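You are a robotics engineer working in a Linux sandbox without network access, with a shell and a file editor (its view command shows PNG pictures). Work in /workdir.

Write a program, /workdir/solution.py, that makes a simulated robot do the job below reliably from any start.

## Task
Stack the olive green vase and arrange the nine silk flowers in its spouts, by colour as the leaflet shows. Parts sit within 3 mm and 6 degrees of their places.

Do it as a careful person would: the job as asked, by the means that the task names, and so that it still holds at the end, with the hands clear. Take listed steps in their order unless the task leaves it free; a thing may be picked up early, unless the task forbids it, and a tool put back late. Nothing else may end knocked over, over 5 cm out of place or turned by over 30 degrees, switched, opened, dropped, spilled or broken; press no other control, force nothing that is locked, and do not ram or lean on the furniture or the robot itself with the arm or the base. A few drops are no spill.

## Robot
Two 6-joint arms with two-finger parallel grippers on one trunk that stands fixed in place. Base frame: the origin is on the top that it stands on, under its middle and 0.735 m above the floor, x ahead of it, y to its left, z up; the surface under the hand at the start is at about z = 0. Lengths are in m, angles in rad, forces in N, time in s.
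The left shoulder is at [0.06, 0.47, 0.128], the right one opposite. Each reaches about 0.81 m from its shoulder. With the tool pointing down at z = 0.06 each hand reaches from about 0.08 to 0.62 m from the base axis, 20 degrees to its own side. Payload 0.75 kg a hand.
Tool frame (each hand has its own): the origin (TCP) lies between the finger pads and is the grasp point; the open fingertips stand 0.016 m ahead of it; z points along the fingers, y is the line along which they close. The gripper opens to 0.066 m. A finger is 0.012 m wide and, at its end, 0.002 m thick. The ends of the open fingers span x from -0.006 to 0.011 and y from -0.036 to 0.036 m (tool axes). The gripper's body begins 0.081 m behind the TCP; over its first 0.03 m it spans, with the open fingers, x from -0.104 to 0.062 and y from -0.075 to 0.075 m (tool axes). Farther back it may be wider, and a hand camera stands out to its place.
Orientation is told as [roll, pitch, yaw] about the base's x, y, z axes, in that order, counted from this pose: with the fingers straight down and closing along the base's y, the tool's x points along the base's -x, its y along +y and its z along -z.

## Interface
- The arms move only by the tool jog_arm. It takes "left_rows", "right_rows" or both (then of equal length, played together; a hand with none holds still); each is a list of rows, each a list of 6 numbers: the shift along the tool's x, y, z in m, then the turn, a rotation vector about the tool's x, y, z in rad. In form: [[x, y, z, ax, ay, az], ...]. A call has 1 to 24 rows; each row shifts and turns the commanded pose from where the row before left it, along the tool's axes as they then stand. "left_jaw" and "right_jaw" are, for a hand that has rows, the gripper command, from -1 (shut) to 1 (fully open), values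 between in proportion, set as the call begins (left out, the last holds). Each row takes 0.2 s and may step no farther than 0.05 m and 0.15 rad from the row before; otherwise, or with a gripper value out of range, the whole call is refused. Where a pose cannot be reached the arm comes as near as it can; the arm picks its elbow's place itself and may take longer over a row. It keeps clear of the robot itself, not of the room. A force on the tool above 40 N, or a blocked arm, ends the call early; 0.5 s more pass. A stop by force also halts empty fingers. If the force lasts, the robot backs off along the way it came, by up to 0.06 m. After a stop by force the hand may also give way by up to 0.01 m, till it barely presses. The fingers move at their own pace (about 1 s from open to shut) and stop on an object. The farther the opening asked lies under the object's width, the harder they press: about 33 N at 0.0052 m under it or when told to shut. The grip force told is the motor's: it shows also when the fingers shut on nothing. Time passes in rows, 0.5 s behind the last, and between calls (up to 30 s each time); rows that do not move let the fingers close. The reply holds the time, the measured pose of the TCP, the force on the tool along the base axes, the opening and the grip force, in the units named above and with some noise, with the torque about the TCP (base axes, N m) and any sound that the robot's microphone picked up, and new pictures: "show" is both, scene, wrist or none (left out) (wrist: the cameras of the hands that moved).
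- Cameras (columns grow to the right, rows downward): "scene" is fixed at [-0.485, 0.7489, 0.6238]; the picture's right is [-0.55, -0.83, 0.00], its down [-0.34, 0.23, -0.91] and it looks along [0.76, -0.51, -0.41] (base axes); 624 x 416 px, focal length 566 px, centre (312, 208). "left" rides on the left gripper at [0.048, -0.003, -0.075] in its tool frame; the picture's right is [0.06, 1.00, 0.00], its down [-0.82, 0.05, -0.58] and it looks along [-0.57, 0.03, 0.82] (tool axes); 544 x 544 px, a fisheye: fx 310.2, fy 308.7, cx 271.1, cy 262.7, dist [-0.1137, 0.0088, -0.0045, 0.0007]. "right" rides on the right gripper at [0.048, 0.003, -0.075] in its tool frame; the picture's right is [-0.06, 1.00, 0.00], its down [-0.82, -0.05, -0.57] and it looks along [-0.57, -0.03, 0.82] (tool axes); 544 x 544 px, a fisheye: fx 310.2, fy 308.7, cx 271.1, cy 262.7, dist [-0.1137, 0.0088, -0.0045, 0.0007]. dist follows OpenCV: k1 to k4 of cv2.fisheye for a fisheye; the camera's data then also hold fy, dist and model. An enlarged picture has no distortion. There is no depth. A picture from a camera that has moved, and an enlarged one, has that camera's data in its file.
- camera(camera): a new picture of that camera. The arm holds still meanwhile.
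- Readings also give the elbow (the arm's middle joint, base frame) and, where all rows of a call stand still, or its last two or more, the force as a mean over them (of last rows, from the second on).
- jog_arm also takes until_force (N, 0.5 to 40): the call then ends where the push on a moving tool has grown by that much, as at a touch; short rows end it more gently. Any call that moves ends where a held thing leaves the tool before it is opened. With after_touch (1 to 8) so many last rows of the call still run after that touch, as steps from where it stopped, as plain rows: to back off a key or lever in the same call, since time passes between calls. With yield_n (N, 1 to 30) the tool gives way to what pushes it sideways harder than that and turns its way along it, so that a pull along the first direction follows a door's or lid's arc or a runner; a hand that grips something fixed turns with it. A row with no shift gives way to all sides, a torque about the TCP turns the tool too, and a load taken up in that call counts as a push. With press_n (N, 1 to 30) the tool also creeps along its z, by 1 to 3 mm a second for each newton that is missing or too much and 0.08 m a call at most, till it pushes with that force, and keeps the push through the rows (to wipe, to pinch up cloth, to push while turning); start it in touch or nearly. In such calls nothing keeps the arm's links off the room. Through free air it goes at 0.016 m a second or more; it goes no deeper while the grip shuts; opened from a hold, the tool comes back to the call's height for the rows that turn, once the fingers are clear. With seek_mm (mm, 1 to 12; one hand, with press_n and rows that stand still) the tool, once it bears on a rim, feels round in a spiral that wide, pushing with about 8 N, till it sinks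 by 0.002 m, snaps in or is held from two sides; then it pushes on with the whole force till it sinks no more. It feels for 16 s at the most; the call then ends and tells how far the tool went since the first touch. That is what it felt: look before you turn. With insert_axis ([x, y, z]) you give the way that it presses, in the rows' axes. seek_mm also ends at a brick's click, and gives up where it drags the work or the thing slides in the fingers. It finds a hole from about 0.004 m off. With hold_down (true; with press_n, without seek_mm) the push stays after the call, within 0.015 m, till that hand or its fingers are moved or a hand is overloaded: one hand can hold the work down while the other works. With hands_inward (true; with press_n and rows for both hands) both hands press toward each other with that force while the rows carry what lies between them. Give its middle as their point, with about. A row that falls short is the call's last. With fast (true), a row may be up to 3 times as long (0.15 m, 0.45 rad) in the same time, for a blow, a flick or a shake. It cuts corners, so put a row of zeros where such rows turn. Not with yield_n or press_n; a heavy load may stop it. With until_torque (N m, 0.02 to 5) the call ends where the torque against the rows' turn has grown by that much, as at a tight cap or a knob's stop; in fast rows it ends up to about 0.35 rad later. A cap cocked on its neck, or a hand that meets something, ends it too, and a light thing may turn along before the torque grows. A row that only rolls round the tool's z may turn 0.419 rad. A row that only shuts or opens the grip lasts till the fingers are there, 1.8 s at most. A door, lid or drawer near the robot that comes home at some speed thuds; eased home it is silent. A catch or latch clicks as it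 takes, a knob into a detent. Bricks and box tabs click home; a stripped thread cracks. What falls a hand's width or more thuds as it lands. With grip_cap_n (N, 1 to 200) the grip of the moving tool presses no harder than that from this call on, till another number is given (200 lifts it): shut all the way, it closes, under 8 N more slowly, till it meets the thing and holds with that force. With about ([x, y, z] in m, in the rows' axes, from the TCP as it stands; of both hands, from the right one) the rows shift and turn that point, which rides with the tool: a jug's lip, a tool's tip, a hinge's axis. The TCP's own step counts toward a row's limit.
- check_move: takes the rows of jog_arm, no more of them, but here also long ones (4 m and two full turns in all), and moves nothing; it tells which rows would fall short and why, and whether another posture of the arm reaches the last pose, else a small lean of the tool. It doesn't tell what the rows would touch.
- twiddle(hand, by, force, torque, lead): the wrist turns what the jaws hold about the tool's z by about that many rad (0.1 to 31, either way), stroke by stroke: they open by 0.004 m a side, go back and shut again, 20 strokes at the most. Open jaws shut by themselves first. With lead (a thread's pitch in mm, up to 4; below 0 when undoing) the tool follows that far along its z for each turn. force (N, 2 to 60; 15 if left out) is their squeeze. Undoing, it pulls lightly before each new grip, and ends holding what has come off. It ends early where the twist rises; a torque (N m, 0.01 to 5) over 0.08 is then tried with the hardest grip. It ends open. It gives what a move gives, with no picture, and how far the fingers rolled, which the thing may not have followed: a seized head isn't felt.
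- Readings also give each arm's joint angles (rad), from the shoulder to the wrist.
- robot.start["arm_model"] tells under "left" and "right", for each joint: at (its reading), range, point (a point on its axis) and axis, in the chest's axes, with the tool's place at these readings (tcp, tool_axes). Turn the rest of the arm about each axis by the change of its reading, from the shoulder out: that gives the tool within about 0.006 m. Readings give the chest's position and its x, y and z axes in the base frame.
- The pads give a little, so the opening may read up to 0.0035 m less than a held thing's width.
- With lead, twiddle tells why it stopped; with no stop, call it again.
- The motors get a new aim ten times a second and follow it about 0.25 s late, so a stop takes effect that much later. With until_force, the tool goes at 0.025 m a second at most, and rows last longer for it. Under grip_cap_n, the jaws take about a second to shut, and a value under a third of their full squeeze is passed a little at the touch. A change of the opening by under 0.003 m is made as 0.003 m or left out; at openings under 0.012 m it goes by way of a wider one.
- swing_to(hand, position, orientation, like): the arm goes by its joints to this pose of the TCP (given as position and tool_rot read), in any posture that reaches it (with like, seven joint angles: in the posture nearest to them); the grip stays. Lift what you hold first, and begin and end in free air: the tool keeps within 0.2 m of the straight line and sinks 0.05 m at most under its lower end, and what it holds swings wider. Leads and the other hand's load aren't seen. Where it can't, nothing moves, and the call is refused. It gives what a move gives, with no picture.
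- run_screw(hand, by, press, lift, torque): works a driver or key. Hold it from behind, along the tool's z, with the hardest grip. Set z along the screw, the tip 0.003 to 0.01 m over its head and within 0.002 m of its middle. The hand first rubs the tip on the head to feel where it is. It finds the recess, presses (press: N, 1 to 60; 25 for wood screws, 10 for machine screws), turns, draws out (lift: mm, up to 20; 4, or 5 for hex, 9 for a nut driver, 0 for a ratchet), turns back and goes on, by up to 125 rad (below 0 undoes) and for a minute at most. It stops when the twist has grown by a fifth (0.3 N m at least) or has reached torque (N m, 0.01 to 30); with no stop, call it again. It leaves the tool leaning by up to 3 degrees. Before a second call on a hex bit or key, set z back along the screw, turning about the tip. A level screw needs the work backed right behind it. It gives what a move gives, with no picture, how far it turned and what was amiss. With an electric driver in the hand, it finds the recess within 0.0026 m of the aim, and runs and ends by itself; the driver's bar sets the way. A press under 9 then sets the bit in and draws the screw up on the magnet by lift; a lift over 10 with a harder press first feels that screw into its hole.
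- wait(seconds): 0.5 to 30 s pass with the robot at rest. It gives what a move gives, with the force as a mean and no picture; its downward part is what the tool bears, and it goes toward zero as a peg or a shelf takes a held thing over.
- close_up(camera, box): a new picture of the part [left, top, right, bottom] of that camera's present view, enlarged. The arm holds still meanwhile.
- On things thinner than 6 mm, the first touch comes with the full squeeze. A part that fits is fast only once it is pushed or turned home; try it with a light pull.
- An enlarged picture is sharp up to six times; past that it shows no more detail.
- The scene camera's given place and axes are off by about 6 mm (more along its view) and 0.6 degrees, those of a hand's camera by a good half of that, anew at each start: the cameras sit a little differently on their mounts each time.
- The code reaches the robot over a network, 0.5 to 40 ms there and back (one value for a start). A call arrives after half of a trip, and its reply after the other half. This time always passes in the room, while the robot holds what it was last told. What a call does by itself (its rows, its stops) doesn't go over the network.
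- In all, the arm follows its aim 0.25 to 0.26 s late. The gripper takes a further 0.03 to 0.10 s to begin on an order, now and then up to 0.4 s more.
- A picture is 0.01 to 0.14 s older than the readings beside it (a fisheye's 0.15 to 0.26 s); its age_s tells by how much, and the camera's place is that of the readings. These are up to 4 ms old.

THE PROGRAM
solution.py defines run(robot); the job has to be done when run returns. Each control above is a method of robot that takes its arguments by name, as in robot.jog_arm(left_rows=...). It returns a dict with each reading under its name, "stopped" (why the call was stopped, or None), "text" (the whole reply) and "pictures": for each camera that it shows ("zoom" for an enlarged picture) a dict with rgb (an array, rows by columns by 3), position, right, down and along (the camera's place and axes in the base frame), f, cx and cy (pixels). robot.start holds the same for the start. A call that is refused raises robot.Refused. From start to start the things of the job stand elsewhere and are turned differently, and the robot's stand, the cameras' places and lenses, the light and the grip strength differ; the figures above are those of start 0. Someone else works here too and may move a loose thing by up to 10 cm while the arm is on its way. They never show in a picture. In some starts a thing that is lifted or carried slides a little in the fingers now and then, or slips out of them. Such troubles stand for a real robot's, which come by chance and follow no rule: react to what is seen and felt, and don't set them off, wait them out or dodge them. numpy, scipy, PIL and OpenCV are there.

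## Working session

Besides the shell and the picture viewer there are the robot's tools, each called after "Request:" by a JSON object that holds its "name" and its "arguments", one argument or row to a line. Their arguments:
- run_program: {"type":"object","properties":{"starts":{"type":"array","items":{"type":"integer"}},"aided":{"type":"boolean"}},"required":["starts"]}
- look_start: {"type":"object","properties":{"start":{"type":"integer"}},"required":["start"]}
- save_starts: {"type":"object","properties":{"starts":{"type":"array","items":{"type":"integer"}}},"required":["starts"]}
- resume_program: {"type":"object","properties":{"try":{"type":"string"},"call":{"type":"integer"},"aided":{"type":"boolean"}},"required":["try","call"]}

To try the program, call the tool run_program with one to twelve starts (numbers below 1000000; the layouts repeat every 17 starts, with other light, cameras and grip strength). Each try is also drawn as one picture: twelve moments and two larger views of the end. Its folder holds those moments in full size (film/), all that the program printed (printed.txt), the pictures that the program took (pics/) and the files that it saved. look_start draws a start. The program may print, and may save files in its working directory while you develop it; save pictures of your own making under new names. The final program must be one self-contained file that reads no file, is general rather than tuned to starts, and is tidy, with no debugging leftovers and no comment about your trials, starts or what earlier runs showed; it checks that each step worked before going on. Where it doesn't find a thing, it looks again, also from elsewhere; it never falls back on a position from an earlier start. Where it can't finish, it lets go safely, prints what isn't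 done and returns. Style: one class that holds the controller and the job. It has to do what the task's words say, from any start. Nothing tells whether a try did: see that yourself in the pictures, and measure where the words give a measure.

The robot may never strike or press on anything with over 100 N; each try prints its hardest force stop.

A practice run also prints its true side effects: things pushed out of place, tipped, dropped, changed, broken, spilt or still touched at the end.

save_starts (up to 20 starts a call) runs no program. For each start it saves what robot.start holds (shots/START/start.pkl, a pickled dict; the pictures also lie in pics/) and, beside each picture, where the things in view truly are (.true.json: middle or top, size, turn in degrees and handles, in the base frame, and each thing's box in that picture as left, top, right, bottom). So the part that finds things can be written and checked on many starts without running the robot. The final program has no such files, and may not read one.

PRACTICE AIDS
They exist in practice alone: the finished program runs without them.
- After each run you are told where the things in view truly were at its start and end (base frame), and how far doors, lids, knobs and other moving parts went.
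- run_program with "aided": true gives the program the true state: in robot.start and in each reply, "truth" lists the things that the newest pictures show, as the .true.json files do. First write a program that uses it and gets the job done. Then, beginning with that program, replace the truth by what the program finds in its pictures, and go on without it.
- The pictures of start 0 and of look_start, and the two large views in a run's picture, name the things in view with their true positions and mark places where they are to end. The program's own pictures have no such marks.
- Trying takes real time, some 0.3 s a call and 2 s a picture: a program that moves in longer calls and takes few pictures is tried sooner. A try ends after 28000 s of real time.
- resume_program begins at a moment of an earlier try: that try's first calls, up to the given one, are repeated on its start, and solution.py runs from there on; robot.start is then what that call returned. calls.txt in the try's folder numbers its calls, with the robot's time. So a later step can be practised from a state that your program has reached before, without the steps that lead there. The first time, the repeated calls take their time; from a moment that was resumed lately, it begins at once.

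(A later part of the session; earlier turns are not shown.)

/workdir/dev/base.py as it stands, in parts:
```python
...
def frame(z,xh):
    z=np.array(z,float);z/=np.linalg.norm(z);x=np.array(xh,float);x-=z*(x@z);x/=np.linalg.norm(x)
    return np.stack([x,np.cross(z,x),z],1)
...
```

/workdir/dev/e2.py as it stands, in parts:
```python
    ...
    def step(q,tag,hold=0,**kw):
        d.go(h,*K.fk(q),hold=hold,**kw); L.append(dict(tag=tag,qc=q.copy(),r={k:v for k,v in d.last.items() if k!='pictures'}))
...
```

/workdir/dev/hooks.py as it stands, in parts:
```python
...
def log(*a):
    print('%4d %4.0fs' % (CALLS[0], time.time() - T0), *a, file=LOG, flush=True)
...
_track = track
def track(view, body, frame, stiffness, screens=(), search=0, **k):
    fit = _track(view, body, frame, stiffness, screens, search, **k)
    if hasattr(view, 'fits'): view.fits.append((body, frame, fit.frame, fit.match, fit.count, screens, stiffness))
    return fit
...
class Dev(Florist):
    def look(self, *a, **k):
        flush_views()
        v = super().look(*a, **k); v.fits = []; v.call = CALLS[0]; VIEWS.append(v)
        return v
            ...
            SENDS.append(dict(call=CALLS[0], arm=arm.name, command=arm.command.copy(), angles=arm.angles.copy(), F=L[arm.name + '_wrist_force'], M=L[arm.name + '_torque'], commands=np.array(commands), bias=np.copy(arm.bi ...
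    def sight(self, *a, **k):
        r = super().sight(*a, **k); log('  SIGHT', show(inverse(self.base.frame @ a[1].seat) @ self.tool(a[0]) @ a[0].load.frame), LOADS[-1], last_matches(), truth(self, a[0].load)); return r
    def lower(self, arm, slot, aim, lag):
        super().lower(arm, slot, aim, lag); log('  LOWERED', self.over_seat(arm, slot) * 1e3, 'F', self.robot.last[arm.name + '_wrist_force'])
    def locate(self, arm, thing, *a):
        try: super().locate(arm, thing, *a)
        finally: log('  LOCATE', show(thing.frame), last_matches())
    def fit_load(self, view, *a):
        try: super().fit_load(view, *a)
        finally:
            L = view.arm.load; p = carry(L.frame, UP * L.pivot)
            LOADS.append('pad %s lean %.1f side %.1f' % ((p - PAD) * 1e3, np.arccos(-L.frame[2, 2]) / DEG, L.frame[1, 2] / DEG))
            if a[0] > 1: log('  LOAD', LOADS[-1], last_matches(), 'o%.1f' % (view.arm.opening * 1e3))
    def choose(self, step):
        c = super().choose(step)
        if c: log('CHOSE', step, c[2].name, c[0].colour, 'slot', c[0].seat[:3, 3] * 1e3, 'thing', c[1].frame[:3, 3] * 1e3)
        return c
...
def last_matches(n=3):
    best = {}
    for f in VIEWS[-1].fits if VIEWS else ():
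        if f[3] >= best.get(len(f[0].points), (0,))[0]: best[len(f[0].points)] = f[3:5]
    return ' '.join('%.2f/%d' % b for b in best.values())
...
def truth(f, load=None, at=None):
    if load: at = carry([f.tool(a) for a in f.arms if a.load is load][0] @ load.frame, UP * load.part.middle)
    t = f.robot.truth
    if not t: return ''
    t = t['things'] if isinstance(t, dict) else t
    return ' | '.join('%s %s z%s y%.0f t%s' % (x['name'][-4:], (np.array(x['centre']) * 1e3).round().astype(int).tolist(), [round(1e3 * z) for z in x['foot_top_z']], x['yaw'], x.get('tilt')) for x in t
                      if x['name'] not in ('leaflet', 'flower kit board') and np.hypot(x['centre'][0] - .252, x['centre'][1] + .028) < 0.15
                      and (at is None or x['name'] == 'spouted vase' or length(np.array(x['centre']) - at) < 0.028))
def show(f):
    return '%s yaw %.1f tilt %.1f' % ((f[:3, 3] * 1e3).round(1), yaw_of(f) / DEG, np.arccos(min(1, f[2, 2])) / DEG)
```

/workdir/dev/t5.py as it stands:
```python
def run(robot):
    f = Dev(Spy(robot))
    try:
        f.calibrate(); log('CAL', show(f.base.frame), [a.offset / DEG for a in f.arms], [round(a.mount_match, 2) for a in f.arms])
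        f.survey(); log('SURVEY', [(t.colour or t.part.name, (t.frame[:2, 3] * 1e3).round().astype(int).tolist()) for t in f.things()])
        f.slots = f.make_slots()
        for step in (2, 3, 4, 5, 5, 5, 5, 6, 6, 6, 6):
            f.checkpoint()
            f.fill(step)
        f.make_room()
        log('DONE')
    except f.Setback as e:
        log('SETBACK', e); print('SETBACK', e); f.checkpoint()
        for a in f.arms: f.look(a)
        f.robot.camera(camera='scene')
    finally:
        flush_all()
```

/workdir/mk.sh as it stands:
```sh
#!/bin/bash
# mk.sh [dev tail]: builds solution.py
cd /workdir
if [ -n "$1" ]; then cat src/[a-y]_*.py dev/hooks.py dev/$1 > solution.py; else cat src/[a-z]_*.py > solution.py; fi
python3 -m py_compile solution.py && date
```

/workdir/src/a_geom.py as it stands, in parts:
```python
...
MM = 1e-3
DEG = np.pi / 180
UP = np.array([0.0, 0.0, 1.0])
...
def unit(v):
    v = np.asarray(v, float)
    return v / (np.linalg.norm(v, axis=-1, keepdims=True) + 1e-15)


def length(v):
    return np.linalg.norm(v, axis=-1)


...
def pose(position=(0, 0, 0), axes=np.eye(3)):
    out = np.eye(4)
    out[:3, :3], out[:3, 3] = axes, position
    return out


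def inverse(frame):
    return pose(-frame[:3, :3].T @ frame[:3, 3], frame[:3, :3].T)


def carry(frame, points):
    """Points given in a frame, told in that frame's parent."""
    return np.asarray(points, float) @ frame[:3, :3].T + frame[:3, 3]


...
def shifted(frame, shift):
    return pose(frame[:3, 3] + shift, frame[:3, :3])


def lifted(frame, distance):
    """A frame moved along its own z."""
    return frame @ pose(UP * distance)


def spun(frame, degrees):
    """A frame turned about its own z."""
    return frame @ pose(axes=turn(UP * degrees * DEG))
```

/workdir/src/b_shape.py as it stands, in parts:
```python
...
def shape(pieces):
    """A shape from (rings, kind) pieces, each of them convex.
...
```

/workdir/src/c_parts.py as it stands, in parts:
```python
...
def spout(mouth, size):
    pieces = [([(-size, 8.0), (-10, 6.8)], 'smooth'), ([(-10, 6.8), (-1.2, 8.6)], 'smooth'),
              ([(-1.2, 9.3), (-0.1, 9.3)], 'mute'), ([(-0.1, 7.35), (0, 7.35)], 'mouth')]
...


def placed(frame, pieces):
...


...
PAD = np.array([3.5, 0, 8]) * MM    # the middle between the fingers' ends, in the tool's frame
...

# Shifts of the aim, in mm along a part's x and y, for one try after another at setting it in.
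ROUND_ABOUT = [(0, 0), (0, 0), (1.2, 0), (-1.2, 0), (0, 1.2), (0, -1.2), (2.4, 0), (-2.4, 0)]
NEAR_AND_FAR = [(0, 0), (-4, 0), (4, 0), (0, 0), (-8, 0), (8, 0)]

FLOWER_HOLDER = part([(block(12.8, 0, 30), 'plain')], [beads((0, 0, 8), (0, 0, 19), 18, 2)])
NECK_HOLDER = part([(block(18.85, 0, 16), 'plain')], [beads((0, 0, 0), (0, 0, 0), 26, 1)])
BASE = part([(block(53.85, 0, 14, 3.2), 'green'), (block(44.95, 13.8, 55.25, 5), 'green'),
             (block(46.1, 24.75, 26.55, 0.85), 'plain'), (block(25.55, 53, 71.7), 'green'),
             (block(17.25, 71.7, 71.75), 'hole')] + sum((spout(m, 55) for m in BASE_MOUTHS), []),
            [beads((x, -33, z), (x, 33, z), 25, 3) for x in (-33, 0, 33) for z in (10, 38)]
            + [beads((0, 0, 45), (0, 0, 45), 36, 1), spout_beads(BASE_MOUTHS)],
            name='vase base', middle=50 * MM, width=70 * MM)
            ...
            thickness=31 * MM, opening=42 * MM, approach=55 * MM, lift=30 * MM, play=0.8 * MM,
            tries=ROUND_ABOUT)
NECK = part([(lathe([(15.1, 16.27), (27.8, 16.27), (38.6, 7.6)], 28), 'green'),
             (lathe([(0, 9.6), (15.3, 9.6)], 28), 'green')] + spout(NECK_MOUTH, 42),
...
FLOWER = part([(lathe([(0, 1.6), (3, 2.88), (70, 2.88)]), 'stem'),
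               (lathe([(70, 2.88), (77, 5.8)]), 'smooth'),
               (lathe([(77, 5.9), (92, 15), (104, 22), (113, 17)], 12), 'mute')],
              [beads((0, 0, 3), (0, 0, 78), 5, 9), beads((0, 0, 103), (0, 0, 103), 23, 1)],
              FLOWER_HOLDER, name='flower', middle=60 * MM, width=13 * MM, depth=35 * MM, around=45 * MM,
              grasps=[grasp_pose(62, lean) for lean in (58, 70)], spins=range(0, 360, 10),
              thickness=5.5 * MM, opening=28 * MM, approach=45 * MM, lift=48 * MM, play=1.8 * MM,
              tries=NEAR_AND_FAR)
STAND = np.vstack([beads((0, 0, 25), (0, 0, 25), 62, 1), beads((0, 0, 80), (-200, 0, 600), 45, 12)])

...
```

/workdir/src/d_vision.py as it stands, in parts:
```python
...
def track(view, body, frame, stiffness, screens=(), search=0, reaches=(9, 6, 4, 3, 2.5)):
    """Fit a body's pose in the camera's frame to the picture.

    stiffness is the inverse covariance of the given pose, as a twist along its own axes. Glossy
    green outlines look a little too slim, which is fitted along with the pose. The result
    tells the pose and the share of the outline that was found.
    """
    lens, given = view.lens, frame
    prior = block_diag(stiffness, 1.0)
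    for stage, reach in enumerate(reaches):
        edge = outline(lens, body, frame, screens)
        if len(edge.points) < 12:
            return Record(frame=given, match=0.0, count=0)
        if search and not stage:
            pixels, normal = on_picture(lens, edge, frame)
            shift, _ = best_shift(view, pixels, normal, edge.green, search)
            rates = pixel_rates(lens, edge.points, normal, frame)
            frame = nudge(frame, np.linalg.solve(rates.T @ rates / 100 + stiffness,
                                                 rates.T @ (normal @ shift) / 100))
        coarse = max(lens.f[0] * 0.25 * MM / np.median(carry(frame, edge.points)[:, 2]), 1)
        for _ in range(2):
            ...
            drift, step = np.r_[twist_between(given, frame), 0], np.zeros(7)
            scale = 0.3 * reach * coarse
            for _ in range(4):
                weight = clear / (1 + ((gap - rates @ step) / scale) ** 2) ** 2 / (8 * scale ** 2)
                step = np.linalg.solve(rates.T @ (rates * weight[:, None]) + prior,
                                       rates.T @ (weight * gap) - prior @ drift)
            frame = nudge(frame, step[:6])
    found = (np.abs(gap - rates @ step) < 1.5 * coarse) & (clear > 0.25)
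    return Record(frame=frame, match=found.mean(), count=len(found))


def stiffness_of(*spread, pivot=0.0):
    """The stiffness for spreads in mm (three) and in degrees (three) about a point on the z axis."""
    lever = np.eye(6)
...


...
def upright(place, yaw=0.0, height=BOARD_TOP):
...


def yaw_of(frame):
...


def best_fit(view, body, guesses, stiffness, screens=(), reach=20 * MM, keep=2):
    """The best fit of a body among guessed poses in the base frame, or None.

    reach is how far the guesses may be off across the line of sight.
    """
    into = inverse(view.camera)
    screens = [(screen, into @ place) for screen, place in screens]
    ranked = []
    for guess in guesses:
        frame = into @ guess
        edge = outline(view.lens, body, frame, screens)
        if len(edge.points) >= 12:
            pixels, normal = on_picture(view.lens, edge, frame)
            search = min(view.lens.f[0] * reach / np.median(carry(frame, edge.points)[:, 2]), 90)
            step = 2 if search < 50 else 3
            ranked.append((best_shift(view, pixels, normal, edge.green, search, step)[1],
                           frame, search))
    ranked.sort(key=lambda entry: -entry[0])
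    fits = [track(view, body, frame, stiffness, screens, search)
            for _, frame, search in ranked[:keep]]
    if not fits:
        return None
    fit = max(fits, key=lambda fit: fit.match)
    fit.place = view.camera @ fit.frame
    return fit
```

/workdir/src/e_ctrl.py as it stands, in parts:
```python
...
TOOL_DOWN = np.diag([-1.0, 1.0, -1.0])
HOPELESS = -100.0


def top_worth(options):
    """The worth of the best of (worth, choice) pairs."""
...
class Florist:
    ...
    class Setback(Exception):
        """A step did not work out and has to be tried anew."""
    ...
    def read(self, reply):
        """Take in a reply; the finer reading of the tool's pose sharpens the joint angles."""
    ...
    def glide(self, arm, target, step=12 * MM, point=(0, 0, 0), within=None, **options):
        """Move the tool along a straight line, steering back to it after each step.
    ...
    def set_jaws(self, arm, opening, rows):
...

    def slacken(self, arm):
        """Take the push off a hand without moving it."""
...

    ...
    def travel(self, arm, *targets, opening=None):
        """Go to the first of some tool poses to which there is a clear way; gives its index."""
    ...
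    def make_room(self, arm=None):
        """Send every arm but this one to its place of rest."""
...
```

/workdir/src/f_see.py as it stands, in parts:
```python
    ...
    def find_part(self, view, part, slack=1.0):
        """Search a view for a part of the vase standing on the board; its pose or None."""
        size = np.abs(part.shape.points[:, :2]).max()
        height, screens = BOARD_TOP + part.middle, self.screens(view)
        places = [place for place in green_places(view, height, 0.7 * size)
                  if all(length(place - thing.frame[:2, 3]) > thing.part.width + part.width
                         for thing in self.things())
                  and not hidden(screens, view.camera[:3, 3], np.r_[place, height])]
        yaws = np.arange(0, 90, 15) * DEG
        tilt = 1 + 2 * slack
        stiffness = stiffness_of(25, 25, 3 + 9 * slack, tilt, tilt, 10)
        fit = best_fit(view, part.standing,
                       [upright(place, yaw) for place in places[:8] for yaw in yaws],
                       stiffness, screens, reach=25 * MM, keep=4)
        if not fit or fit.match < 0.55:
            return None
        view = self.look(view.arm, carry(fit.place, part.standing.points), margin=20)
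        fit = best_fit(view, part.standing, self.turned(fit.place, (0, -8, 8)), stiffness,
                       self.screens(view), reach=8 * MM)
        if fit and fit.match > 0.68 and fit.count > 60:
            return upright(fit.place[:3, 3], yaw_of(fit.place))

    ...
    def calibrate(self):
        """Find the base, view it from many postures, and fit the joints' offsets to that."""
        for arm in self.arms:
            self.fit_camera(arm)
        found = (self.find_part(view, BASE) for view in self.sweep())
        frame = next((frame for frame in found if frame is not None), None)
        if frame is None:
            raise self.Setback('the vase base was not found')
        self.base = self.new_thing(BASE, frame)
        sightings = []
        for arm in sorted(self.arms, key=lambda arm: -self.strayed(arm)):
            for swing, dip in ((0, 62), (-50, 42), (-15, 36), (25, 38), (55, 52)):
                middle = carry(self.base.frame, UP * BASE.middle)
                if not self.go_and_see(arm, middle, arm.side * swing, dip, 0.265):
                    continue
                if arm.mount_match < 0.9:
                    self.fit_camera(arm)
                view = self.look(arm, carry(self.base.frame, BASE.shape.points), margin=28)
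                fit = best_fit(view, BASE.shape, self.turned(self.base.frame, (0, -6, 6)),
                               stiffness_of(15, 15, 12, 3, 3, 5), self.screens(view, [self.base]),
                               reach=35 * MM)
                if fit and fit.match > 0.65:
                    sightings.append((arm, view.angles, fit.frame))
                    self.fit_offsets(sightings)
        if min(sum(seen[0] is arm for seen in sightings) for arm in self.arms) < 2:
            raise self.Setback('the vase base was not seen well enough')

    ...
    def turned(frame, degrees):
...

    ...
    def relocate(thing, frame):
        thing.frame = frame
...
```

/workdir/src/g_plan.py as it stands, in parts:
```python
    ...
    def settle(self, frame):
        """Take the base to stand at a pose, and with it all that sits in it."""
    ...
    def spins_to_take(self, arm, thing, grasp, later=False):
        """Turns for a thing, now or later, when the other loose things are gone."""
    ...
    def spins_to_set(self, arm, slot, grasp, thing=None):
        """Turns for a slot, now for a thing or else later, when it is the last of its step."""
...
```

```bash
cd /workdir && python3 - <<'EOF'
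p='src/d_vision.py'; s=open(p).read()
s=s.replace("""            return Record(frame=given, match=0.0, count=0)""","""            return Record(frame=given, match=0.0, count=0, evidence=0.0)""")
s=s.replace("""    return Record(frame=frame, match=found.mean(), count=len(found))""","""    return Record(frame=frame, match=found.mean(), count=len(found), evidence=(2 * found - 1).sum())""")
s=s.replace("""    tells the pose and the share of the outline that was found.""","""    tells the pose, the share of the outline that was found, and as evidence how many more of its
    points were found than missed.""")
s=s.replace("""def best_fit(view, body, guesses, stiffness, screens=(), reach=20 * MM, keep=2):
    \"\"\"The best fit of a body among guessed poses in the base frame, or None.

    reach is how far the guesses may be off across the line of sight.
    \"\"\"""","""def best_fit(view, body, guesses, stiffness, screens=(), reach=20 * MM, keep=2, persist=0):
    \"\"\"The best fit of a body among guessed poses in the base frame, or None.

    reach is how far the guesses may be off across the line of sight. So many of them are kept and
    fitted, and while no fit is good they are all fitted on from where they got, up to persist times.
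    \"\"\"""")
s=s.replace("""    if not fits:
        return None
    fit = max(fits, key=lambda fit: fit.match)
""","""    if not fits:
        return None
    for _ in range(persist):
        if max(fit.match for fit in fits) < 0.78:
            fits += [track(view, body, fit.frame, stiffness, screens, 30, (16, 10, 6, 4, 3, 2.5))
                     for fit in fits[-keep:]]
    fit = max(fits, key=lambda fit: fit.match)
""")
open(p,'w').write(s)

p='src/f_see.py'; s=open(p).read()
s=s.replace("""                               reach=35 * MM)
                if fit and fit.match > 0.65:""","""                               reach=35 * MM, keep=3, persist=4)
                if fit and fit.match > 0.72:""")
s=s.replace("""                       self.screens(view), reach=8 * MM)
""","""                       self.screens(view), reach=8 * MM, persist=2)
""")
open(p,'w').write(s)

p='src/c_parts.py'; s=open(p).read()
a=s.index("# Shifts of the aim"); b=s.index("FLOWER_HOLDER = part(")
s=s[:a]+s[b:]
s=s.replace(",\n            tries=ROUND_ABOUT)",")").replace(",\n              tries=NEAR_AND_FAR)",")")
open(p,'w').write(s)
EOF
cat > src/h_job.py <<'EOF'

    # ------------------------------------------------------------ taking a thing

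    def locate(self, arm, thing, slack):
        """Look at a thing where it stands or lies and put its pose right; slack is in mm."""
        body = thing.part.standing if thing.holder else thing.part.shape
        view = self.look(arm, carry(thing.frame, body.points[body.points[:, 2] < 0.1]),
                         margin=12 + 5 * slack)
        turns = (0, -8, 8) if slack > 3 else (0,)
        fit = best_fit(view, body, self.turned(thing.frame, turns),
                       stiffness_of(slack, slack, slack, 1, 1, 5, pivot=thing.part.middle),
                       self.screens(view, [thing]), reach=3 * slack * MM, persist=slack // 3)
        if not fit or fit.match < 0.6:
            raise self.Setback(f'the {thing.part.name} is not where it was')
        self.relocate(thing, fit.place)

    def grasp(self, arm, thing, grasp):
        """Bring the fingers around a thing and shut them."""
        part = thing.part

        def aim(spin, back=0.0):
            return lifted(spun(thing.frame, spin) @ grasp, -back)

        self.make_room(arm)
        spins = [spin for _, spin in self.spins_to_take(arm, thing, grasp)[:4]]
        spin = spins[self.travel(arm, *(aim(spin, part.approach) for spin in spins),
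                                 opening=part.opening)]
        self.locate(arm, thing, 6)
        self.glide(arm, aim(spin, part.approach - 10 * MM), point=PAD)
        arm.way_out = aim(spin, part.approach)
        self.locate(arm, thing, 2)
        for _ in range(3):
            self.glide(arm, aim(spin), point=PAD, within=1.3 * MM)
            self.locate(arm, thing, 2)
            if length(carry(self.tool(arm), PAD) - carry(aim(spin), PAD)) < 1.8 * MM:
                break
        held = inverse(self.tool(arm)) @ spun(thing.frame, spin)
        self.set_jaws(arm, 0.0, rows=4)
        if not self.grips(arm, part):
            raise self.Setback(f'the fingers missed the {part.name}')
        arm.load = Record(thing=thing, part=part, frame=held, given=held, error=np.zeros(3),
                          pivot=carry(grasp, PAD)[2])

    def take(self, arm, thing, grasp):
        """Grasp a thing and lift it clear of its holder."""
        self.grasp(arm, thing, grasp)
        arm.way_out = shifted(self.tool(arm), thing.frame[:3, 2] * thing.part.lift)
        self.glide(arm, arm.way_out, 8 * MM, within=3 * MM)
        self.fit_load(self.look(arm, self.load_points(arm)))

    @staticmethod
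    def grips(arm, part):
        return 0.35 * part.thickness < arm.opening < part.thickness + 8 * MM

    def load_points(self, arm):
        points = arm.load.part.shape.points
        return carry(self.tool(arm) @ arm.load.frame, points[points[:, 2] < 0.095])

    def fit_load(self, view):
        """Put right how the load sits in the fingers; it has slid only if the picture insists."""
        load, tool = view.arm.load, view.camera @ inverse(view.arm.mount)
        if not self.grips(view.arm, load.part):
            raise self.Setback(f'the {load.part.name} has slipped from the fingers')
        stiffness = stiffness_of(0.7, 1.5, 1.2, 1.5, 0.8, 3, pivot=load.pivot)
        screens = self.screens(view, [load.thing])
        fits = [best_fit(view, load.part.shape, [lifted(tool @ load.given, slide * MM)], stiffness,
                         screens, reach=2.5 * MM) for slide in (0, -4, 4, -8, 8, -12)]
        fit = max(fits, key=lambda fit: -np.inf if not fit else
                  fit.evidence + (fit is fits[0]) * (7 + 0.05 * fit.count))
        if not fit or fit.match < 0.6:
            raise self.Setback(f'the {load.part.name} has shifted in the fingers')
        load.frame = inverse(tool) @ fit.place
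        if fit is not fits[0]:
            load.given = load.frame

    # ------------------------------------------------------------ setting it in

    def stack(self, without=None):
        """The shape of the vase as far as it is stacked, and the things that make it up."""
        stacked = [slot for slot in self.slots
                   if slot.thing and slot.thing is not without and slot.part is not FLOWER]
        body = shape(BASE.pieces + sum((placed(slot.seat, slot.part.pieces) for slot in stacked), []))
        return body, [self.base] + [slot.thing for slot in stacked]

    def sight_vase(self, arm, slot, slack, points):
        """Look at a slot and some more points, and put the vase's pose right; gives the view."""
        body, members = self.stack(without=slot.thing)
        mouth = carry(slot.seat, UP * slot.part.depth)
        near = body.points[length(body.points - mouth) < slot.part.around + 6 * slack * MM]
        view = self.look(arm, np.vstack([carry(self.base.frame, near), points]))
        fit = best_fit(view, body, [self.base.frame],
                       stiffness_of(slack, slack, slack, slack / 4, slack / 4, slack / 2, pivot=mouth[2]),
                       self.screens(view, members), reach=3 * slack * MM, persist=slack // 2)
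        if not fit or fit.match < 0.6:
            raise self.Setback('the vase is not where it was')
        self.settle(fit.place)
        return view

    def foot(self, arm):
        """Where the load's foot is in the frame of its seat."""
        load = arm.load
        return carry(inverse(self.base.frame @ load.seat) @ self.tool(arm) @ load.frame, load.error)

    def aim_foot(self, arm, point):
        """The tool pose that has the load in line with its seat and its foot at a point."""
        load = arm.load
        return self.base.frame @ load.seat @ pose(point - load.error) @ inverse(load.frame)

    def sight(self, arm, slot, slack):
        """Look at the load and its slot; gives where the load's foot is."""
        self.fit_load(self.sight_vase(arm, slot, slack, self.load_points(arm)))
        return self.foot(arm)

    def hover(self, arm, slot, aside):
        """Steer the load's foot to a point just over the mouth of its slot."""
        part, point = slot.part, np.r_[aside, slot.part.depth + 5 * MM]
        if self.foot(arm)[2] < part.depth:
            self.glide(arm, self.aim_foot(arm, np.r_[self.foot(arm)[:2], point[2]]))
        for _ in range(4):
            self.glide(arm, self.aim_foot(arm, point), point=arm.load.frame[:3, 3], within=0.8 * part.play)
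            if length(self.sight(arm, slot, 2)[:2] - aside) < part.play:
                break

    def lower(self, arm, aside, lag):
        """Lower the load along its slot, giving way to what guides it; True if it is held up.

        The soft arm then trails its aim by more than lag, and pushes with a few newtons.
        """
        foot = self.foot(arm)
        goal = np.r_[aside, foot[2]]
        while foot[2] > -7 * MM:
            before, bias, goal = foot, arm.bias.copy(), goal - UP * 4.5 * MM
            self.glide(arm, self.aim_foot(arm, goal), step=30 * MM, learn=0.3)
            foot = self.foot(arm)
            behind = foot[2] - goal[2]
            if behind > 2.5 * MM:
                arm.bias = bias
                goal[:2] += 0.7 * (foot - goal)[:2]
            if behind > lag + 6 * MM * (before[2] - foot[2] > 1.5 * MM):
                return True
        return False

    def set_in(self, arm, slot):
        """Bring the load over its slot, thread it in and push it home.

        A picture tells least about the distance along the line of sight. The height at which the
        foot meets the rim tells that; a stem that meets nothing has passed beside its spout.
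        """
        part, load = slot.part, arm.load
        above = UP * (part.depth + 28 * MM)
        seats = [spun(slot.seat, spin) for _, spin in
                 self.spins_to_set(arm, slot, inverse(load.frame), load.thing)[:4]]
        load.seat = seats[self.travel(arm, *(self.base.frame @ seat @ pose(above) @ inverse(load.frame)
                                             for seat in seats))]
        self.sight(arm, slot, 6)
        arm.way_out = self.aim_foot(arm, above)
        leap = -10 * MM
        for aside in ASIDES:
            self.hover(arm, slot, aside)
            held_up = self.lower(arm, aside, 5.5 * MM)
            if held_up and 3.5 * MM < self.foot(arm)[2] < part.depth - 9 * MM:
                held_up = self.lower(arm, self.foot(arm)[:2], 9 * MM)
            foot = self.sight(arm, slot, 2)
            sight_line = unit(-carry(inverse(load.frame), arm.mount[:3, 3]))
            if not held_up:
                load.error, leap = load.error + leap * sight_line, -leap - np.sign(leap) * 10 * MM
            elif foot[2] < 5 * MM and length(foot[:2]) < 7 * MM:
                return
            elif foot[2] > part.depth - 10 * MM:
                beyond = (part.depth - 1.5 * MM - foot[2]) / sight_line[2]
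                load.error = load.error + np.clip(beyond, -6 * MM, 6 * MM) * sight_line
        raise self.Setback(f'the {part.name} does not go in')

    def release(self, arm, slot):
        """Let go of the load in its slot and draw back."""
        part, thing = slot.part, arm.load.thing
        self.slacken(arm)
        self.set_jaws(arm, part.opening, rows=3)
        arm.load, slot.thing, thing.slot, thing.holder = None, thing, slot, None
        self.settle(self.base.frame)
        arm.way_out = lifted(self.tool(arm), -part.approach)
        self.glide(arm, arm.way_out, 16 * MM)

    def check(self, arm, slot):
        """How a thing that was let go sits in its slot: its pose in the frame of its seat."""
        part, thing = slot.part, slot.thing
        view = self.sight_vase(arm, slot, 4, carry(thing.frame, part.shape.points))
        fit = best_fit(view, part.shape, [lifted(thing.frame, up * MM) for up in (0, 4, 8)],
                       stiffness_of(1, 1, 3, 3, 3, 3, pivot=part.depth / 2),
                       self.screens(view, [thing]), reach=5 * MM, keep=3)
        if not fit or fit.match < 0.5:
            raise self.Setback(f'the {part.name} is not in its place')
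        return inverse(self.base.frame @ slot.seat) @ fit.place

    def fill(self, step):
        """Fill one more slot of a step."""
        slot, thing, arm, grasp = self.choose(step)
        self.take(arm, thing, grasp)
        self.set_in(arm, slot)
        self.release(arm, slot)
        self.check(arm, slot)
        self.settle(upright(self.base.frame[:2, 3], yaw_of(self.base.frame)))
EOF
python3 - <<'EOF'
p='/workdir/src/e_ctrl.py'; s=open(p).read()
s=s.replace("HOPELESS = -100.0\n","HOPELESS = -100.0\n# Shifts of the aim for one try after another at setting a thing in.\nASIDES = np.array([(0, 0), (0, 0), (1, 0), (-1, 0), (0, 1), (0, -1), (2, 0), (-2, 0)]) * 1.2 * MM\n")
open(p,'w').write(s)
p='/workdir/dev/hooks.py'; s=open(p).read()
a=s.index("    def sight(self"); b=s.index("    def locate(self")
s=s[:a]+'''    def sight(self, *a, **k):
        r = super().sight(*a, **k); log('  SIGHT', show(inverse(self.base.frame @ a[0].load.seat) @ self.tool(a[0]) @ a[0].load.frame), LOADS[-1], last_matches(), truth(self, a[0].load)); return r
    def lower(self, arm, *a):
        r = super().lower(arm, *a); log('  LOWERED', r, self.foot(arm) * 1e3, 'err', arm.load.error * 1e3, 'F', self.robot.last[arm.name + '_wrist_force']); return r
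'''+s[b:]
a=s.index("    def fit_load(self"); b=s.index("    def choose(self")
s=s[:a]+'''    def fit_load(self, view):
        L = view.arm.load; g = L.given; first = not hasattr(L, 'logged'); L.logged = 1
        def text(F): return 'pad %s lean %.1f side %.1f' % ((carry(F, UP * L.pivot) - PAD) * 1e3, np.arccos(-F[2, 2]) / DEG, F[1, 2] / DEG)
        try: super().fit_load(view)
        finally:
            LOADS.append(text(L.frame))
            if first or g is not L.given: log('  LOAD' if g is L.given else '  SLID', text(g), '->', LOADS[-1], last_matches(), 'o%.1f' % (view.arm.opening * 1e3), [f[3] * 2 * f[4] - f[4] for f in view.fits[-6:]] * np.ones(1))
'''+s[b:]
open(p,'w').write(s)
EOF
./mk.sh t5.py
```

```text
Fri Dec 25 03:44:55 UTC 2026
```

Request:
{"name": "run_program", "arguments": {
  "starts": [21,3,30,31,32,33]
}}

```text
start 21: the program crashed; ended at 73 s after 37 calls; force stops 0; side effects: none; picture: runs/024_start21/film.png
truly, at the start (base frame, m): vase tier middle [0.186, 0.137, 0.057], turned -78.0 degrees; vase neck middle [0.254, -0.206, 0.047], turned -78.0 degrees; silk marigold middle [0.344, 0.309, 0.067], turned -78.0 degrees; silk marigold middle [0.362, -0.229, 0.067], turned -78.0 degrees; silk marigold middle [0.292, -0.336, 0.067], turned -78.0 degrees; silk marigold middle [0.281, 0.198, 0.067], turned -78.0 degrees; silk daisy middle [0.458, -0.301, 0.067], turned -78.0 degrees; silk daisy middle [0.158, 0.269, 0.067], turned -78.0 degrees; silk daisy middle [0.251, 0.289, 0.067], turned -78.0 degrees; silk daisy middle [0.458, -0.205, 0.067], turned -78.0 degrees; silk marigold middle [0.373, 0.218, 0.067], turned -78.0 degrees; spouted vase middle [0.252, -0.028, 0.059], turned -78.0 degrees; flower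 kit board middle [0.335, -0.01, 0.02], turned -78.0 degrees; leaflet middle [0.549, 0.514, 0.133], turned -82.0 degrees
truly, at the end (base frame, m): vase tier middle [0.186, 0.137, 0.057], turned -78.0 degrees; vase neck middle [0.254, -0.206, 0.047], turned -78.0 degrees; silk marigold middle [0.344, 0.309, 0.067], turned -78.0 degrees; silk marigold middle [0.362, -0.229, 0.067], turned -78.0 degrees; silk marigold middle [0.292, -0.336, 0.067], turned -78.0 degrees; silk marigold middle [0.281, 0.198, 0.067], turned -78.0 degrees; silk daisy middle [0.458, -0.301, 0.067], turned -78.0 degrees; silk daisy middle [0.158, 0.269, 0.067], turned -78.0 degrees; silk daisy middle [0.251, 0.289, 0.067], turned -78.0 degrees; silk daisy middle [0.458, -0.205, 0.067], turned -78.0 degrees; silk marigold middle [0.373, 0.218, 0.067], turned -78.0 degrees; spouted vase middle [0.252, -0.028, 0.059], turned -78.0 degrees; flower kit board middle [0.335, -0.01, 0.02], turned -78.0 degrees; colour fan deck middle [0.25, -0.625, 0.009], turned -4.0 degrees
Traceback (most recent call last):
  File "solution.py", line 1560, in run
    f.survey(); log('SURVEY', [(t.colour or t.part.name, (t.frame[:2, 3] * 1e3).round().astype(int).tolist()) for t in f.things()])
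    ~~~~~~~~^^
  File "solution.py", line 1131, in survey
    frame = None if getattr(self, name) else self.find_part(view, part, slack=0)
                                             ~~~~~~~~~~~~~~^^^^^^^^^^^^^^^^^^^^^
  File "solution.py", line 1028, in find_part
    fit = best_fit(view, part.standing, self.turned(fit.place, (0, -8, 8)), stiffness,
  File "solution.py", line 658, in best_fit
    fits += [track(view, body, fit.frame, stiffness, screens, 30, (16, 10, 6, 4, 3, 2.5))
             ~~~~~^^^^^^^^^^^^^^^^^^^^^^^^^^^^^^^^^^^^^^^^^^^^^^^^^^^^^^^^^^^^^^^^^^^^^^^
TypeError: track() takes from 4 to 6 positional arguments but 7 were given

start 3: the program crashed; ended at 74 s after 34 calls; force stops 0; side effects: none; picture: runs/024_start3/film.png
truly, at the start (base frame, m): vase tier middle [0.186, 0.137, 0.057], turned -78.0 degrees; vase neck middle [0.254, -0.206, 0.047], turned -78.0 degrees; silk marigold middle [0.344, 0.309, 0.067], turned -78.0 degrees; silk marigold middle [0.362, -0.229, 0.067], turned -78.0 degrees; silk marigold middle [0.292, -0.336, 0.067], turned -78.0 degrees; silk marigold middle [0.281, 0.198, 0.067], turned -78.0 degrees; silk daisy middle [0.458, -0.301, 0.067], turned -78.0 degrees; silk daisy middle [0.158, 0.269, 0.067], turned -78.0 degrees; silk daisy middle [0.251, 0.289, 0.067], turned -78.0 degrees; silk daisy middle [0.458, -0.205, 0.067], turned -78.0 degrees; silk marigold middle [0.373, 0.218, 0.067], turned -78.0 degrees; spouted vase middle [0.252, -0.028, 0.059], turned -78.0 degrees; flower kit board middle [0.335, -0.01, 0.02], turned -78.0 degrees; leaflet middle [0.566, 0.431, 0.133], turned -84.0 degrees
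truly, at the end (base frame, m): vase tier middle [0.186, 0.137, 0.057], turned -78.0 degrees; vase neck middle [0.254, -0.206, 0.047], turned -78.0 degrees; silk marigold middle [0.344, 0.309, 0.067], turned -78.0 degrees; silk marigold middle [0.362, -0.229, 0.067], turned -78.0 degrees; silk marigold middle [0.292, -0.336, 0.067], turned -78.0 degrees; silk marigold middle [0.281, 0.198, 0.067], turned -78.0 degrees; silk daisy middle [0.458, -0.301, 0.067], turned -78.0 degrees; silk daisy middle [0.158, 0.269, 0.067], turned -78.0 degrees; silk daisy middle [0.251, 0.289, 0.067], turned -78.0 degrees; silk daisy middle [0.458, -0.205, 0.067], turned -78.0 degrees; silk marigold middle [0.373, 0.218, 0.067], turned -78.0 degrees; spouted vase middle [0.252, -0.028, 0.059], turned -78.0 degrees; flower kit board middle [0.335, -0.01, 0.02], turned -78.0 degrees; colour fan deck middle [0.25, -0.625, 0.009], turned -4.0 degrees; leaflet middle [0.566, 0.431, 0.133], turned -84.0 degrees
Traceback (most recent call last):
  File "solution.py", line 1560, in run
    f.survey(); log('SURVEY', [(t.colour or t.part.name, (t.frame[:2, 3] * 1e3).round().astype(int).tolist()) for t in f.things()])
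    ~~~~~~~~^^
  File "solution.py", line 1131, in survey
    frame = None if getattr(self, name) else self.find_part(view, part, slack=0)
                                             ~~~~~~~~~~~~~~^^^^^^^^^^^^^^^^^^^^^
  File "solution.py", line 1028, in find_part
    fit = best_fit(view, part.standing, self.turned(fit.place, (0, -8, 8)), stiffness,
  File "solution.py", line 658, in best_fit
    fits += [track(view, body, fit.frame, stiffness, screens, 30, (16, 10, 6, 4, 3, 2.5))
             ~~~~~^^^^^^^^^^^^^^^^^^^^^^^^^^^^^^^^^^^^^^^^^^^^^^^^^^^^^^^^^^^^^^^^^^^^^^^
TypeError: track() takes from 4 to 6 positional arguments but 7 were given

start 30: the program crashed; ended at 74 s after 38 calls; force stops 0; side effects: none; picture: runs/024_start30/film.png
truly, at the start (base frame, m): vase tier middle [0.186, 0.137, 0.057], turned -78.0 degrees; vase neck middle [0.254, -0.206, 0.047], turned -78.0 degrees; silk marigold middle [0.344, 0.309, 0.067], turned -78.0 degrees; silk marigold middle [0.362, -0.229, 0.067], turned -78.0 degrees; silk marigold middle [0.292, -0.336, 0.067], turned -78.0 degrees; silk marigold middle [0.281, 0.198, 0.067], turned -78.0 degrees; silk daisy middle [0.458, -0.301, 0.067], turned -78.0 degrees; silk daisy middle [0.158, 0.269, 0.067], turned -78.0 degrees; silk daisy middle [0.251, 0.289, 0.067], turned -78.0 degrees; silk daisy middle [0.458, -0.205, 0.067], turned -78.0 degrees; silk marigold middle [0.373, 0.218, 0.067], turned -78.0 degrees; spouted vase middle [0.252, -0.028, 0.059], turned -78.0 degrees; flower kit board middle [0.335, -0.01, 0.02], turned -78.0 degrees; leaflet middle [0.564, 0.457, 0.133], turned -84.0 degrees
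truly, at the end (base frame, m): vase tier middle [0.186, 0.137, 0.057], turned -78.0 degrees; vase neck middle [0.254, -0.206, 0.047], turned -78.0 degrees; silk marigold middle [0.344, 0.309, 0.067], turned -78.0 degrees; silk marigold middle [0.362, -0.229, 0.067], turned -78.0 degrees; silk marigold middle [0.292, -0.336, 0.067], turned -78.0 degrees; silk marigold middle [0.281, 0.198, 0.067], turned -78.0 degrees; silk daisy middle [0.458, -0.301, 0.067], turned -78.0 degrees; silk daisy middle [0.158, 0.269, 0.067], turned -78.0 degrees; silk daisy middle [0.251, 0.289, 0.067], turned -78.0 degrees; silk daisy middle [0.458, -0.205, 0.067], turned -78.0 degrees; silk marigold middle [0.373, 0.218, 0.067], turned -78.0 degrees; spouted vase middle [0.252, -0.028, 0.059], turned -78.0 degrees; flower kit board middle [0.335, -0.01, 0.02], turned -78.0 degrees; colour fan deck middle [0.25, -0.625, 0.009], turned -4.0 degrees
Traceback (most recent call last):
  File "solution.py", line 1560, in run
    f.survey(); log('SURVEY', [(t.colour or t.part.name, (t.frame[:2, 3] * 1e3).round().astype(int).tolist()) for t in f.things()])
    ~~~~~~~~^^
  File "solution.py", line 1131, in survey
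    frame = None if getattr(self, name) else self.find_part(view, part, slack=0)
                                             ~~~~~~~~~~~~~~^^^^^^^^^^^^^^^^^^^^^
  File "solution.py", line 1028, in find_part
    fit = best_fit(view, part.standing, self.turned(fit.place, (0, -8, 8)), stiffness,
  File "solution.py", line 658, in best_fit
    fits += [track(view, body, fit.frame, stiffness, screens, 30, (16, 10, 6, 4, 3, 2.5))
             ~~~~~^^^^^^^^^^^^^^^^^^^^^^^^^^^^^^^^^^^^^^^^^^^^^^^^^^^^^^^^^^^^^^^^^^^^^^^
TypeError: track() takes from 4 to 6 positional arguments but 7 were given

start 31: the program crashed; ended at 161 s after 89 calls; force stops 0; side effects: none; picture: runs/024_start31/film.png
truly, at the start (base frame, m): vase tier middle [0.186, 0.137, 0.057], turned -78.0 degrees; vase neck middle [0.254, -0.206, 0.047], turned -78.0 degrees; silk marigold middle [0.344, 0.309, 0.067], turned -78.0 degrees; silk marigold middle [0.362, -0.229, 0.067], turned -78.0 degrees; silk marigold middle [0.292, -0.336, 0.067], turned -78.0 degrees; silk marigold middle [0.281, 0.198, 0.067], turned -78.0 degrees; silk daisy middle [0.458, -0.301, 0.067], turned -78.0 degrees; silk daisy middle [0.158, 0.269, 0.067], turned -78.0 degrees; silk daisy middle [0.251, 0.289, 0.067], turned -78.0 degrees; silk daisy middle [0.458, -0.205, 0.067], turned -78.0 degrees; silk marigold middle [0.373, 0.218, 0.067], turned -78.0 degrees; spouted vase middle [0.252, -0.028, 0.059], turned -78.0 degrees; flower kit board middle [0.335, -0.01, 0.02], turned -78.0 degrees; leaflet middle [0.594, 0.407, 0.133], turned -92.0 degrees
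truly, at the end (base frame, m): vase tier middle [0.253, -0.028, 0.115], turned -78.0 degrees; vase neck middle [0.254, -0.206, 0.047], turned -78.0 degrees; silk marigold middle [0.344, 0.309, 0.067], turned -78.0 degrees; silk marigold middle [0.362, -0.229, 0.067], turned -78.0 degrees; silk marigold middle [0.292, -0.336, 0.067], turned -78.0 degrees; silk marigold middle [0.281, 0.198, 0.067], turned -78.0 degrees; silk daisy middle [0.458, -0.301, 0.067], turned -78.0 degrees; silk daisy middle [0.158, 0.269, 0.067], turned -78.0 degrees; silk daisy middle [0.251, 0.289, 0.067], turned -78.0 degrees; silk daisy middle [0.458, -0.205, 0.067], turned -78.0 degrees; silk marigold middle [0.373, 0.218, 0.067], turned -78.0 degrees; spouted vase middle [0.252, -0.028, 0.059], turned -78.0 degrees; flower kit board middle [0.335, -0.01, 0.02], turned -78.0 degrees; leaflet middle [0.594, 0.407, 0.133], turned -92.0 degrees; colour fan deck middle [0.25, -0.625, 0.009], turned -4.0 degrees
Traceback (most recent call last):
  File "solution.py", line 1564, in run
    f.fill(step)
    ~~~~~~^^^^^^
  File "solution.py", line 1437, in fill
    self.take(arm, thing, grasp)
    ~~~~~~~~~^^^^^^^^^^^^^^^^^^^
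  File "solution.py", line 1285, in take
    self.grasp(arm, thing, grasp)
    ~~~~~~~~~~^^^^^^^^^^^^^^^^^^^
  File "solution.py", line 1267, in grasp
    self.locate(arm, thing, 6)
    ~~~~~~~~~~~^^^^^^^^^^^^^^^
  File "solution.py", line 1513, in locate
    try: super().locate(arm, thing, *a)
         ~~~~~~~~~~~~~~^^^^^^^^^^^^^^^^
  File "solution.py", line 1249, in locate
    fit = best_fit(view, body, self.turned(thing.frame, turns),
  File "solution.py", line 658, in best_fit
    fits += [track(view, body, fit.frame, stiffness, screens, 30, (16, 10, 6, 4, 3, 2.5))
             ~~~~~^^^^^^^^^^^^^^^^^^^^^^^^^^^^^^^^^^^^^^^^^^^^^^^^^^^^^^^^^^^^^^^^^^^^^^^
TypeError: track() takes from 4 to 6 positional arguments but 7 were given

start 32: the program crashed; ended at 133 s after 59 calls; force stops 0; side effects: none; picture: runs/024_start32/film.png
truly, at the start (base frame, m): vase tier middle [0.186, 0.137, 0.057], turned -78.0 degrees; vase neck middle [0.254, -0.206, 0.047], turned -78.0 degrees; silk marigold middle [0.344, 0.309, 0.067], turned -78.0 degrees; silk marigold middle [0.362, -0.229, 0.067], turned -78.0 degrees; silk marigold middle [0.292, -0.336, 0.067], turned -78.0 degrees; silk marigold middle [0.281, 0.198, 0.067], turned -78.0 degrees; silk daisy middle [0.458, -0.301, 0.067], turned -78.0 degrees; silk daisy middle [0.158, 0.269, 0.067], turned -78.0 degrees; silk daisy middle [0.251, 0.289, 0.067], turned -78.0 degrees; silk daisy middle [0.458, -0.205, 0.067], turned -78.0 degrees; silk marigold middle [0.373, 0.218, 0.067], turned -78.0 degrees; spouted vase middle [0.252, -0.028, 0.059], turned -78.0 degrees; flower kit board middle [0.335, -0.01, 0.02], turned -78.0 degrees; leaflet middle [0.572, 0.449, 0.133], turned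 -86.0 degrees
truly, at the end (base frame, m): vase tier middle [0.186, 0.137, 0.057], turned -78.0 degrees; vase neck middle [0.254, -0.206, 0.047], turned -78.0 degrees; silk marigold middle [0.344, 0.309, 0.067], turned -78.0 degrees; silk marigold middle [0.362, -0.229, 0.067], turned -78.0 degrees; silk marigold middle [0.292, -0.336, 0.067], turned -78.0 degrees; silk marigold middle [0.281, 0.198, 0.067], turned -78.0 degrees; silk daisy middle [0.458, -0.301, 0.067], turned -78.0 degrees; silk daisy middle [0.158, 0.269, 0.067], turned -78.0 degrees; silk daisy middle [0.251, 0.289, 0.067], turned -78.0 degrees; silk daisy middle [0.458, -0.205, 0.067], turned -78.0 degrees; silk marigold middle [0.373, 0.218, 0.067], turned -78.0 degrees; spouted vase middle [0.252, -0.028, 0.059], turned -78.0 degrees; flower kit board middle [0.335, -0.01, 0.02], turned -78.0 degrees; colour fan deck middle [0.25, -0.625, 0.009], turned -4.0 degrees
Traceback (most recent call last):
  File "solution.py", line 1564, in run
    f.fill(step)
    ~~~~~~^^^^^^
  File "solution.py", line 1437, in fill
    self.take(arm, thing, grasp)
    ~~~~~~~~~^^^^^^^^^^^^^^^^^^^
  File "solution.py", line 1285, in take
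    self.grasp(arm, thing, grasp)
    ~~~~~~~~~~^^^^^^^^^^^^^^^^^^^
  File "solution.py", line 1267, in grasp
    self.locate(arm, thing, 6)
    ~~~~~~~~~~~^^^^^^^^^^^^^^^
  File "solution.py", line 1513, in locate
    try: super().locate(arm, thing, *a)
         ~~~~~~~~~~~~~~^^^^^^^^^^^^^^^^
  File "solution.py", line 1249, in locate
    fit = best_fit(view, body, self.turned(thing.frame, turns),
  File "solution.py", line 658, in best_fit
    fits += [track(view, body, fit.frame, stiffness, screens, 30, (16, 10, 6, 4, 3, 2.5))
             ~~~~~^^^^^^^^^^^^^^^^^^^^^^^^^^^^^^^^^^^^^^^^^^^^^^^^^^^^^^^^^^^^^^^^^^^^^^^
TypeError: track() takes from 4 to 6 positional arguments but 7 were given

start 33: the program crashed; ended at 72 s after 33 calls; force stops 0; side effects: none; picture: runs/024_start33/film.png
truly, at the start (base frame, m): vase tier middle [0.186, 0.137, 0.057], turned -78.0 degrees; vase neck middle [0.254, -0.206, 0.047], turned -78.0 degrees; silk marigold middle [0.344, 0.309, 0.067], turned -78.0 degrees; silk marigold middle [0.362, -0.229, 0.067], turned -78.0 degrees; silk marigold middle [0.292, -0.336, 0.067], turned -78.0 degrees; silk marigold middle [0.281, 0.198, 0.067], turned -78.0 degrees; silk daisy middle [0.458, -0.301, 0.067], turned -78.0 degrees; silk daisy middle [0.158, 0.269, 0.067], turned -78.0 degrees; silk daisy middle [0.251, 0.289, 0.067], turned -78.0 degrees; silk daisy middle [0.458, -0.205, 0.067], turned -78.0 degrees; silk marigold middle [0.373, 0.218, 0.067], turned -78.0 degrees; spouted vase middle [0.252, -0.028, 0.059], turned -78.0 degrees; flower kit board middle [0.335, -0.01, 0.02], turned -78.0 degrees; leaflet middle [0.566, 0.477, 0.133], turned -85.0 degrees
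truly, at the end (base frame, m): vase tier middle [0.186, 0.137, 0.057], turned -78.0 degrees; vase neck middle [0.254, -0.206, 0.047], turned -78.0 degrees; silk marigold middle [0.344, 0.309, 0.067], turned -78.0 degrees; silk marigold middle [0.362, -0.229, 0.067], turned -78.0 degrees; silk marigold middle [0.292, -0.336, 0.067], turned -78.0 degrees; silk marigold middle [0.281, 0.198, 0.067], turned -78.0 degrees; silk daisy middle [0.458, -0.301, 0.067], turned -78.0 degrees; silk daisy middle [0.158, 0.269, 0.067], turned -78.0 degrees; silk daisy middle [0.251, 0.289, 0.067], turned -78.0 degrees; silk daisy middle [0.458, -0.205, 0.067], turned -78.0 degrees; silk marigold middle [0.373, 0.218, 0.067], turned -78.0 degrees; spouted vase middle [0.252, -0.028, 0.059], turned -78.0 degrees; flower kit board middle [0.335, -0.01, 0.02], turned -78.0 degrees; colour fan deck middle [0.25, -0.625, 0.009], turned -4.0 degrees
Traceback (most recent call last):
  File "solution.py", line 1560, in run
    f.survey(); log('SURVEY', [(t.colour or t.part.name, (t.frame[:2, 3] * 1e3).round().astype(int).tolist()) for t in f.things()])
    ~~~~~~~~^^
  File "solution.py", line 1131, in survey
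    frame = None if getattr(self, name) else self.find_part(view, part, slack=0)
                                             ~~~~~~~~~~~~~~^^^^^^^^^^^^^^^^^^^^^
  File "solution.py", line 1028, in find_part
    fit = best_fit(view, part.standing, self.turned(fit.place, (0, -8, 8)), stiffness,
  File "solution.py", line 658, in best_fit
    fits += [track(view, body, fit.frame, stiffness, screens, 30, (16, 10, 6, 4, 3, 2.5))
             ~~~~~^^^^^^^^^^^^^^^^^^^^^^^^^^^^^^^^^^^^^^^^^^^^^^^^^^^^^^^^^^^^^^^^^^^^^^^
TypeError: track() takes from 4 to 6 positional arguments but 7 were given
```

```bash
cd /workdir && python3 - <<'EOF'
p='/workdir/dev/hooks.py'; s=open(p).read()
s=s.replace("search=0, **k):\n    fit = _track(view, body, frame, stiffness, screens, search, **k)","*a, **k):\n    fit = _track(view, body, frame, stiffness, screens, *a, **k)")
open(p,'w').write(s)
p='/workdir/dev/t5.py'; s=open(p).read()
s=s.replace("    finally:","    except Exception:\n        import traceback; log(traceback.format_exc()); print('CRASH')\n    finally:")
open(p,'w').write(s)
EOF
./mk.sh t5.py
```

```text
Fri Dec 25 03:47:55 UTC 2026
```

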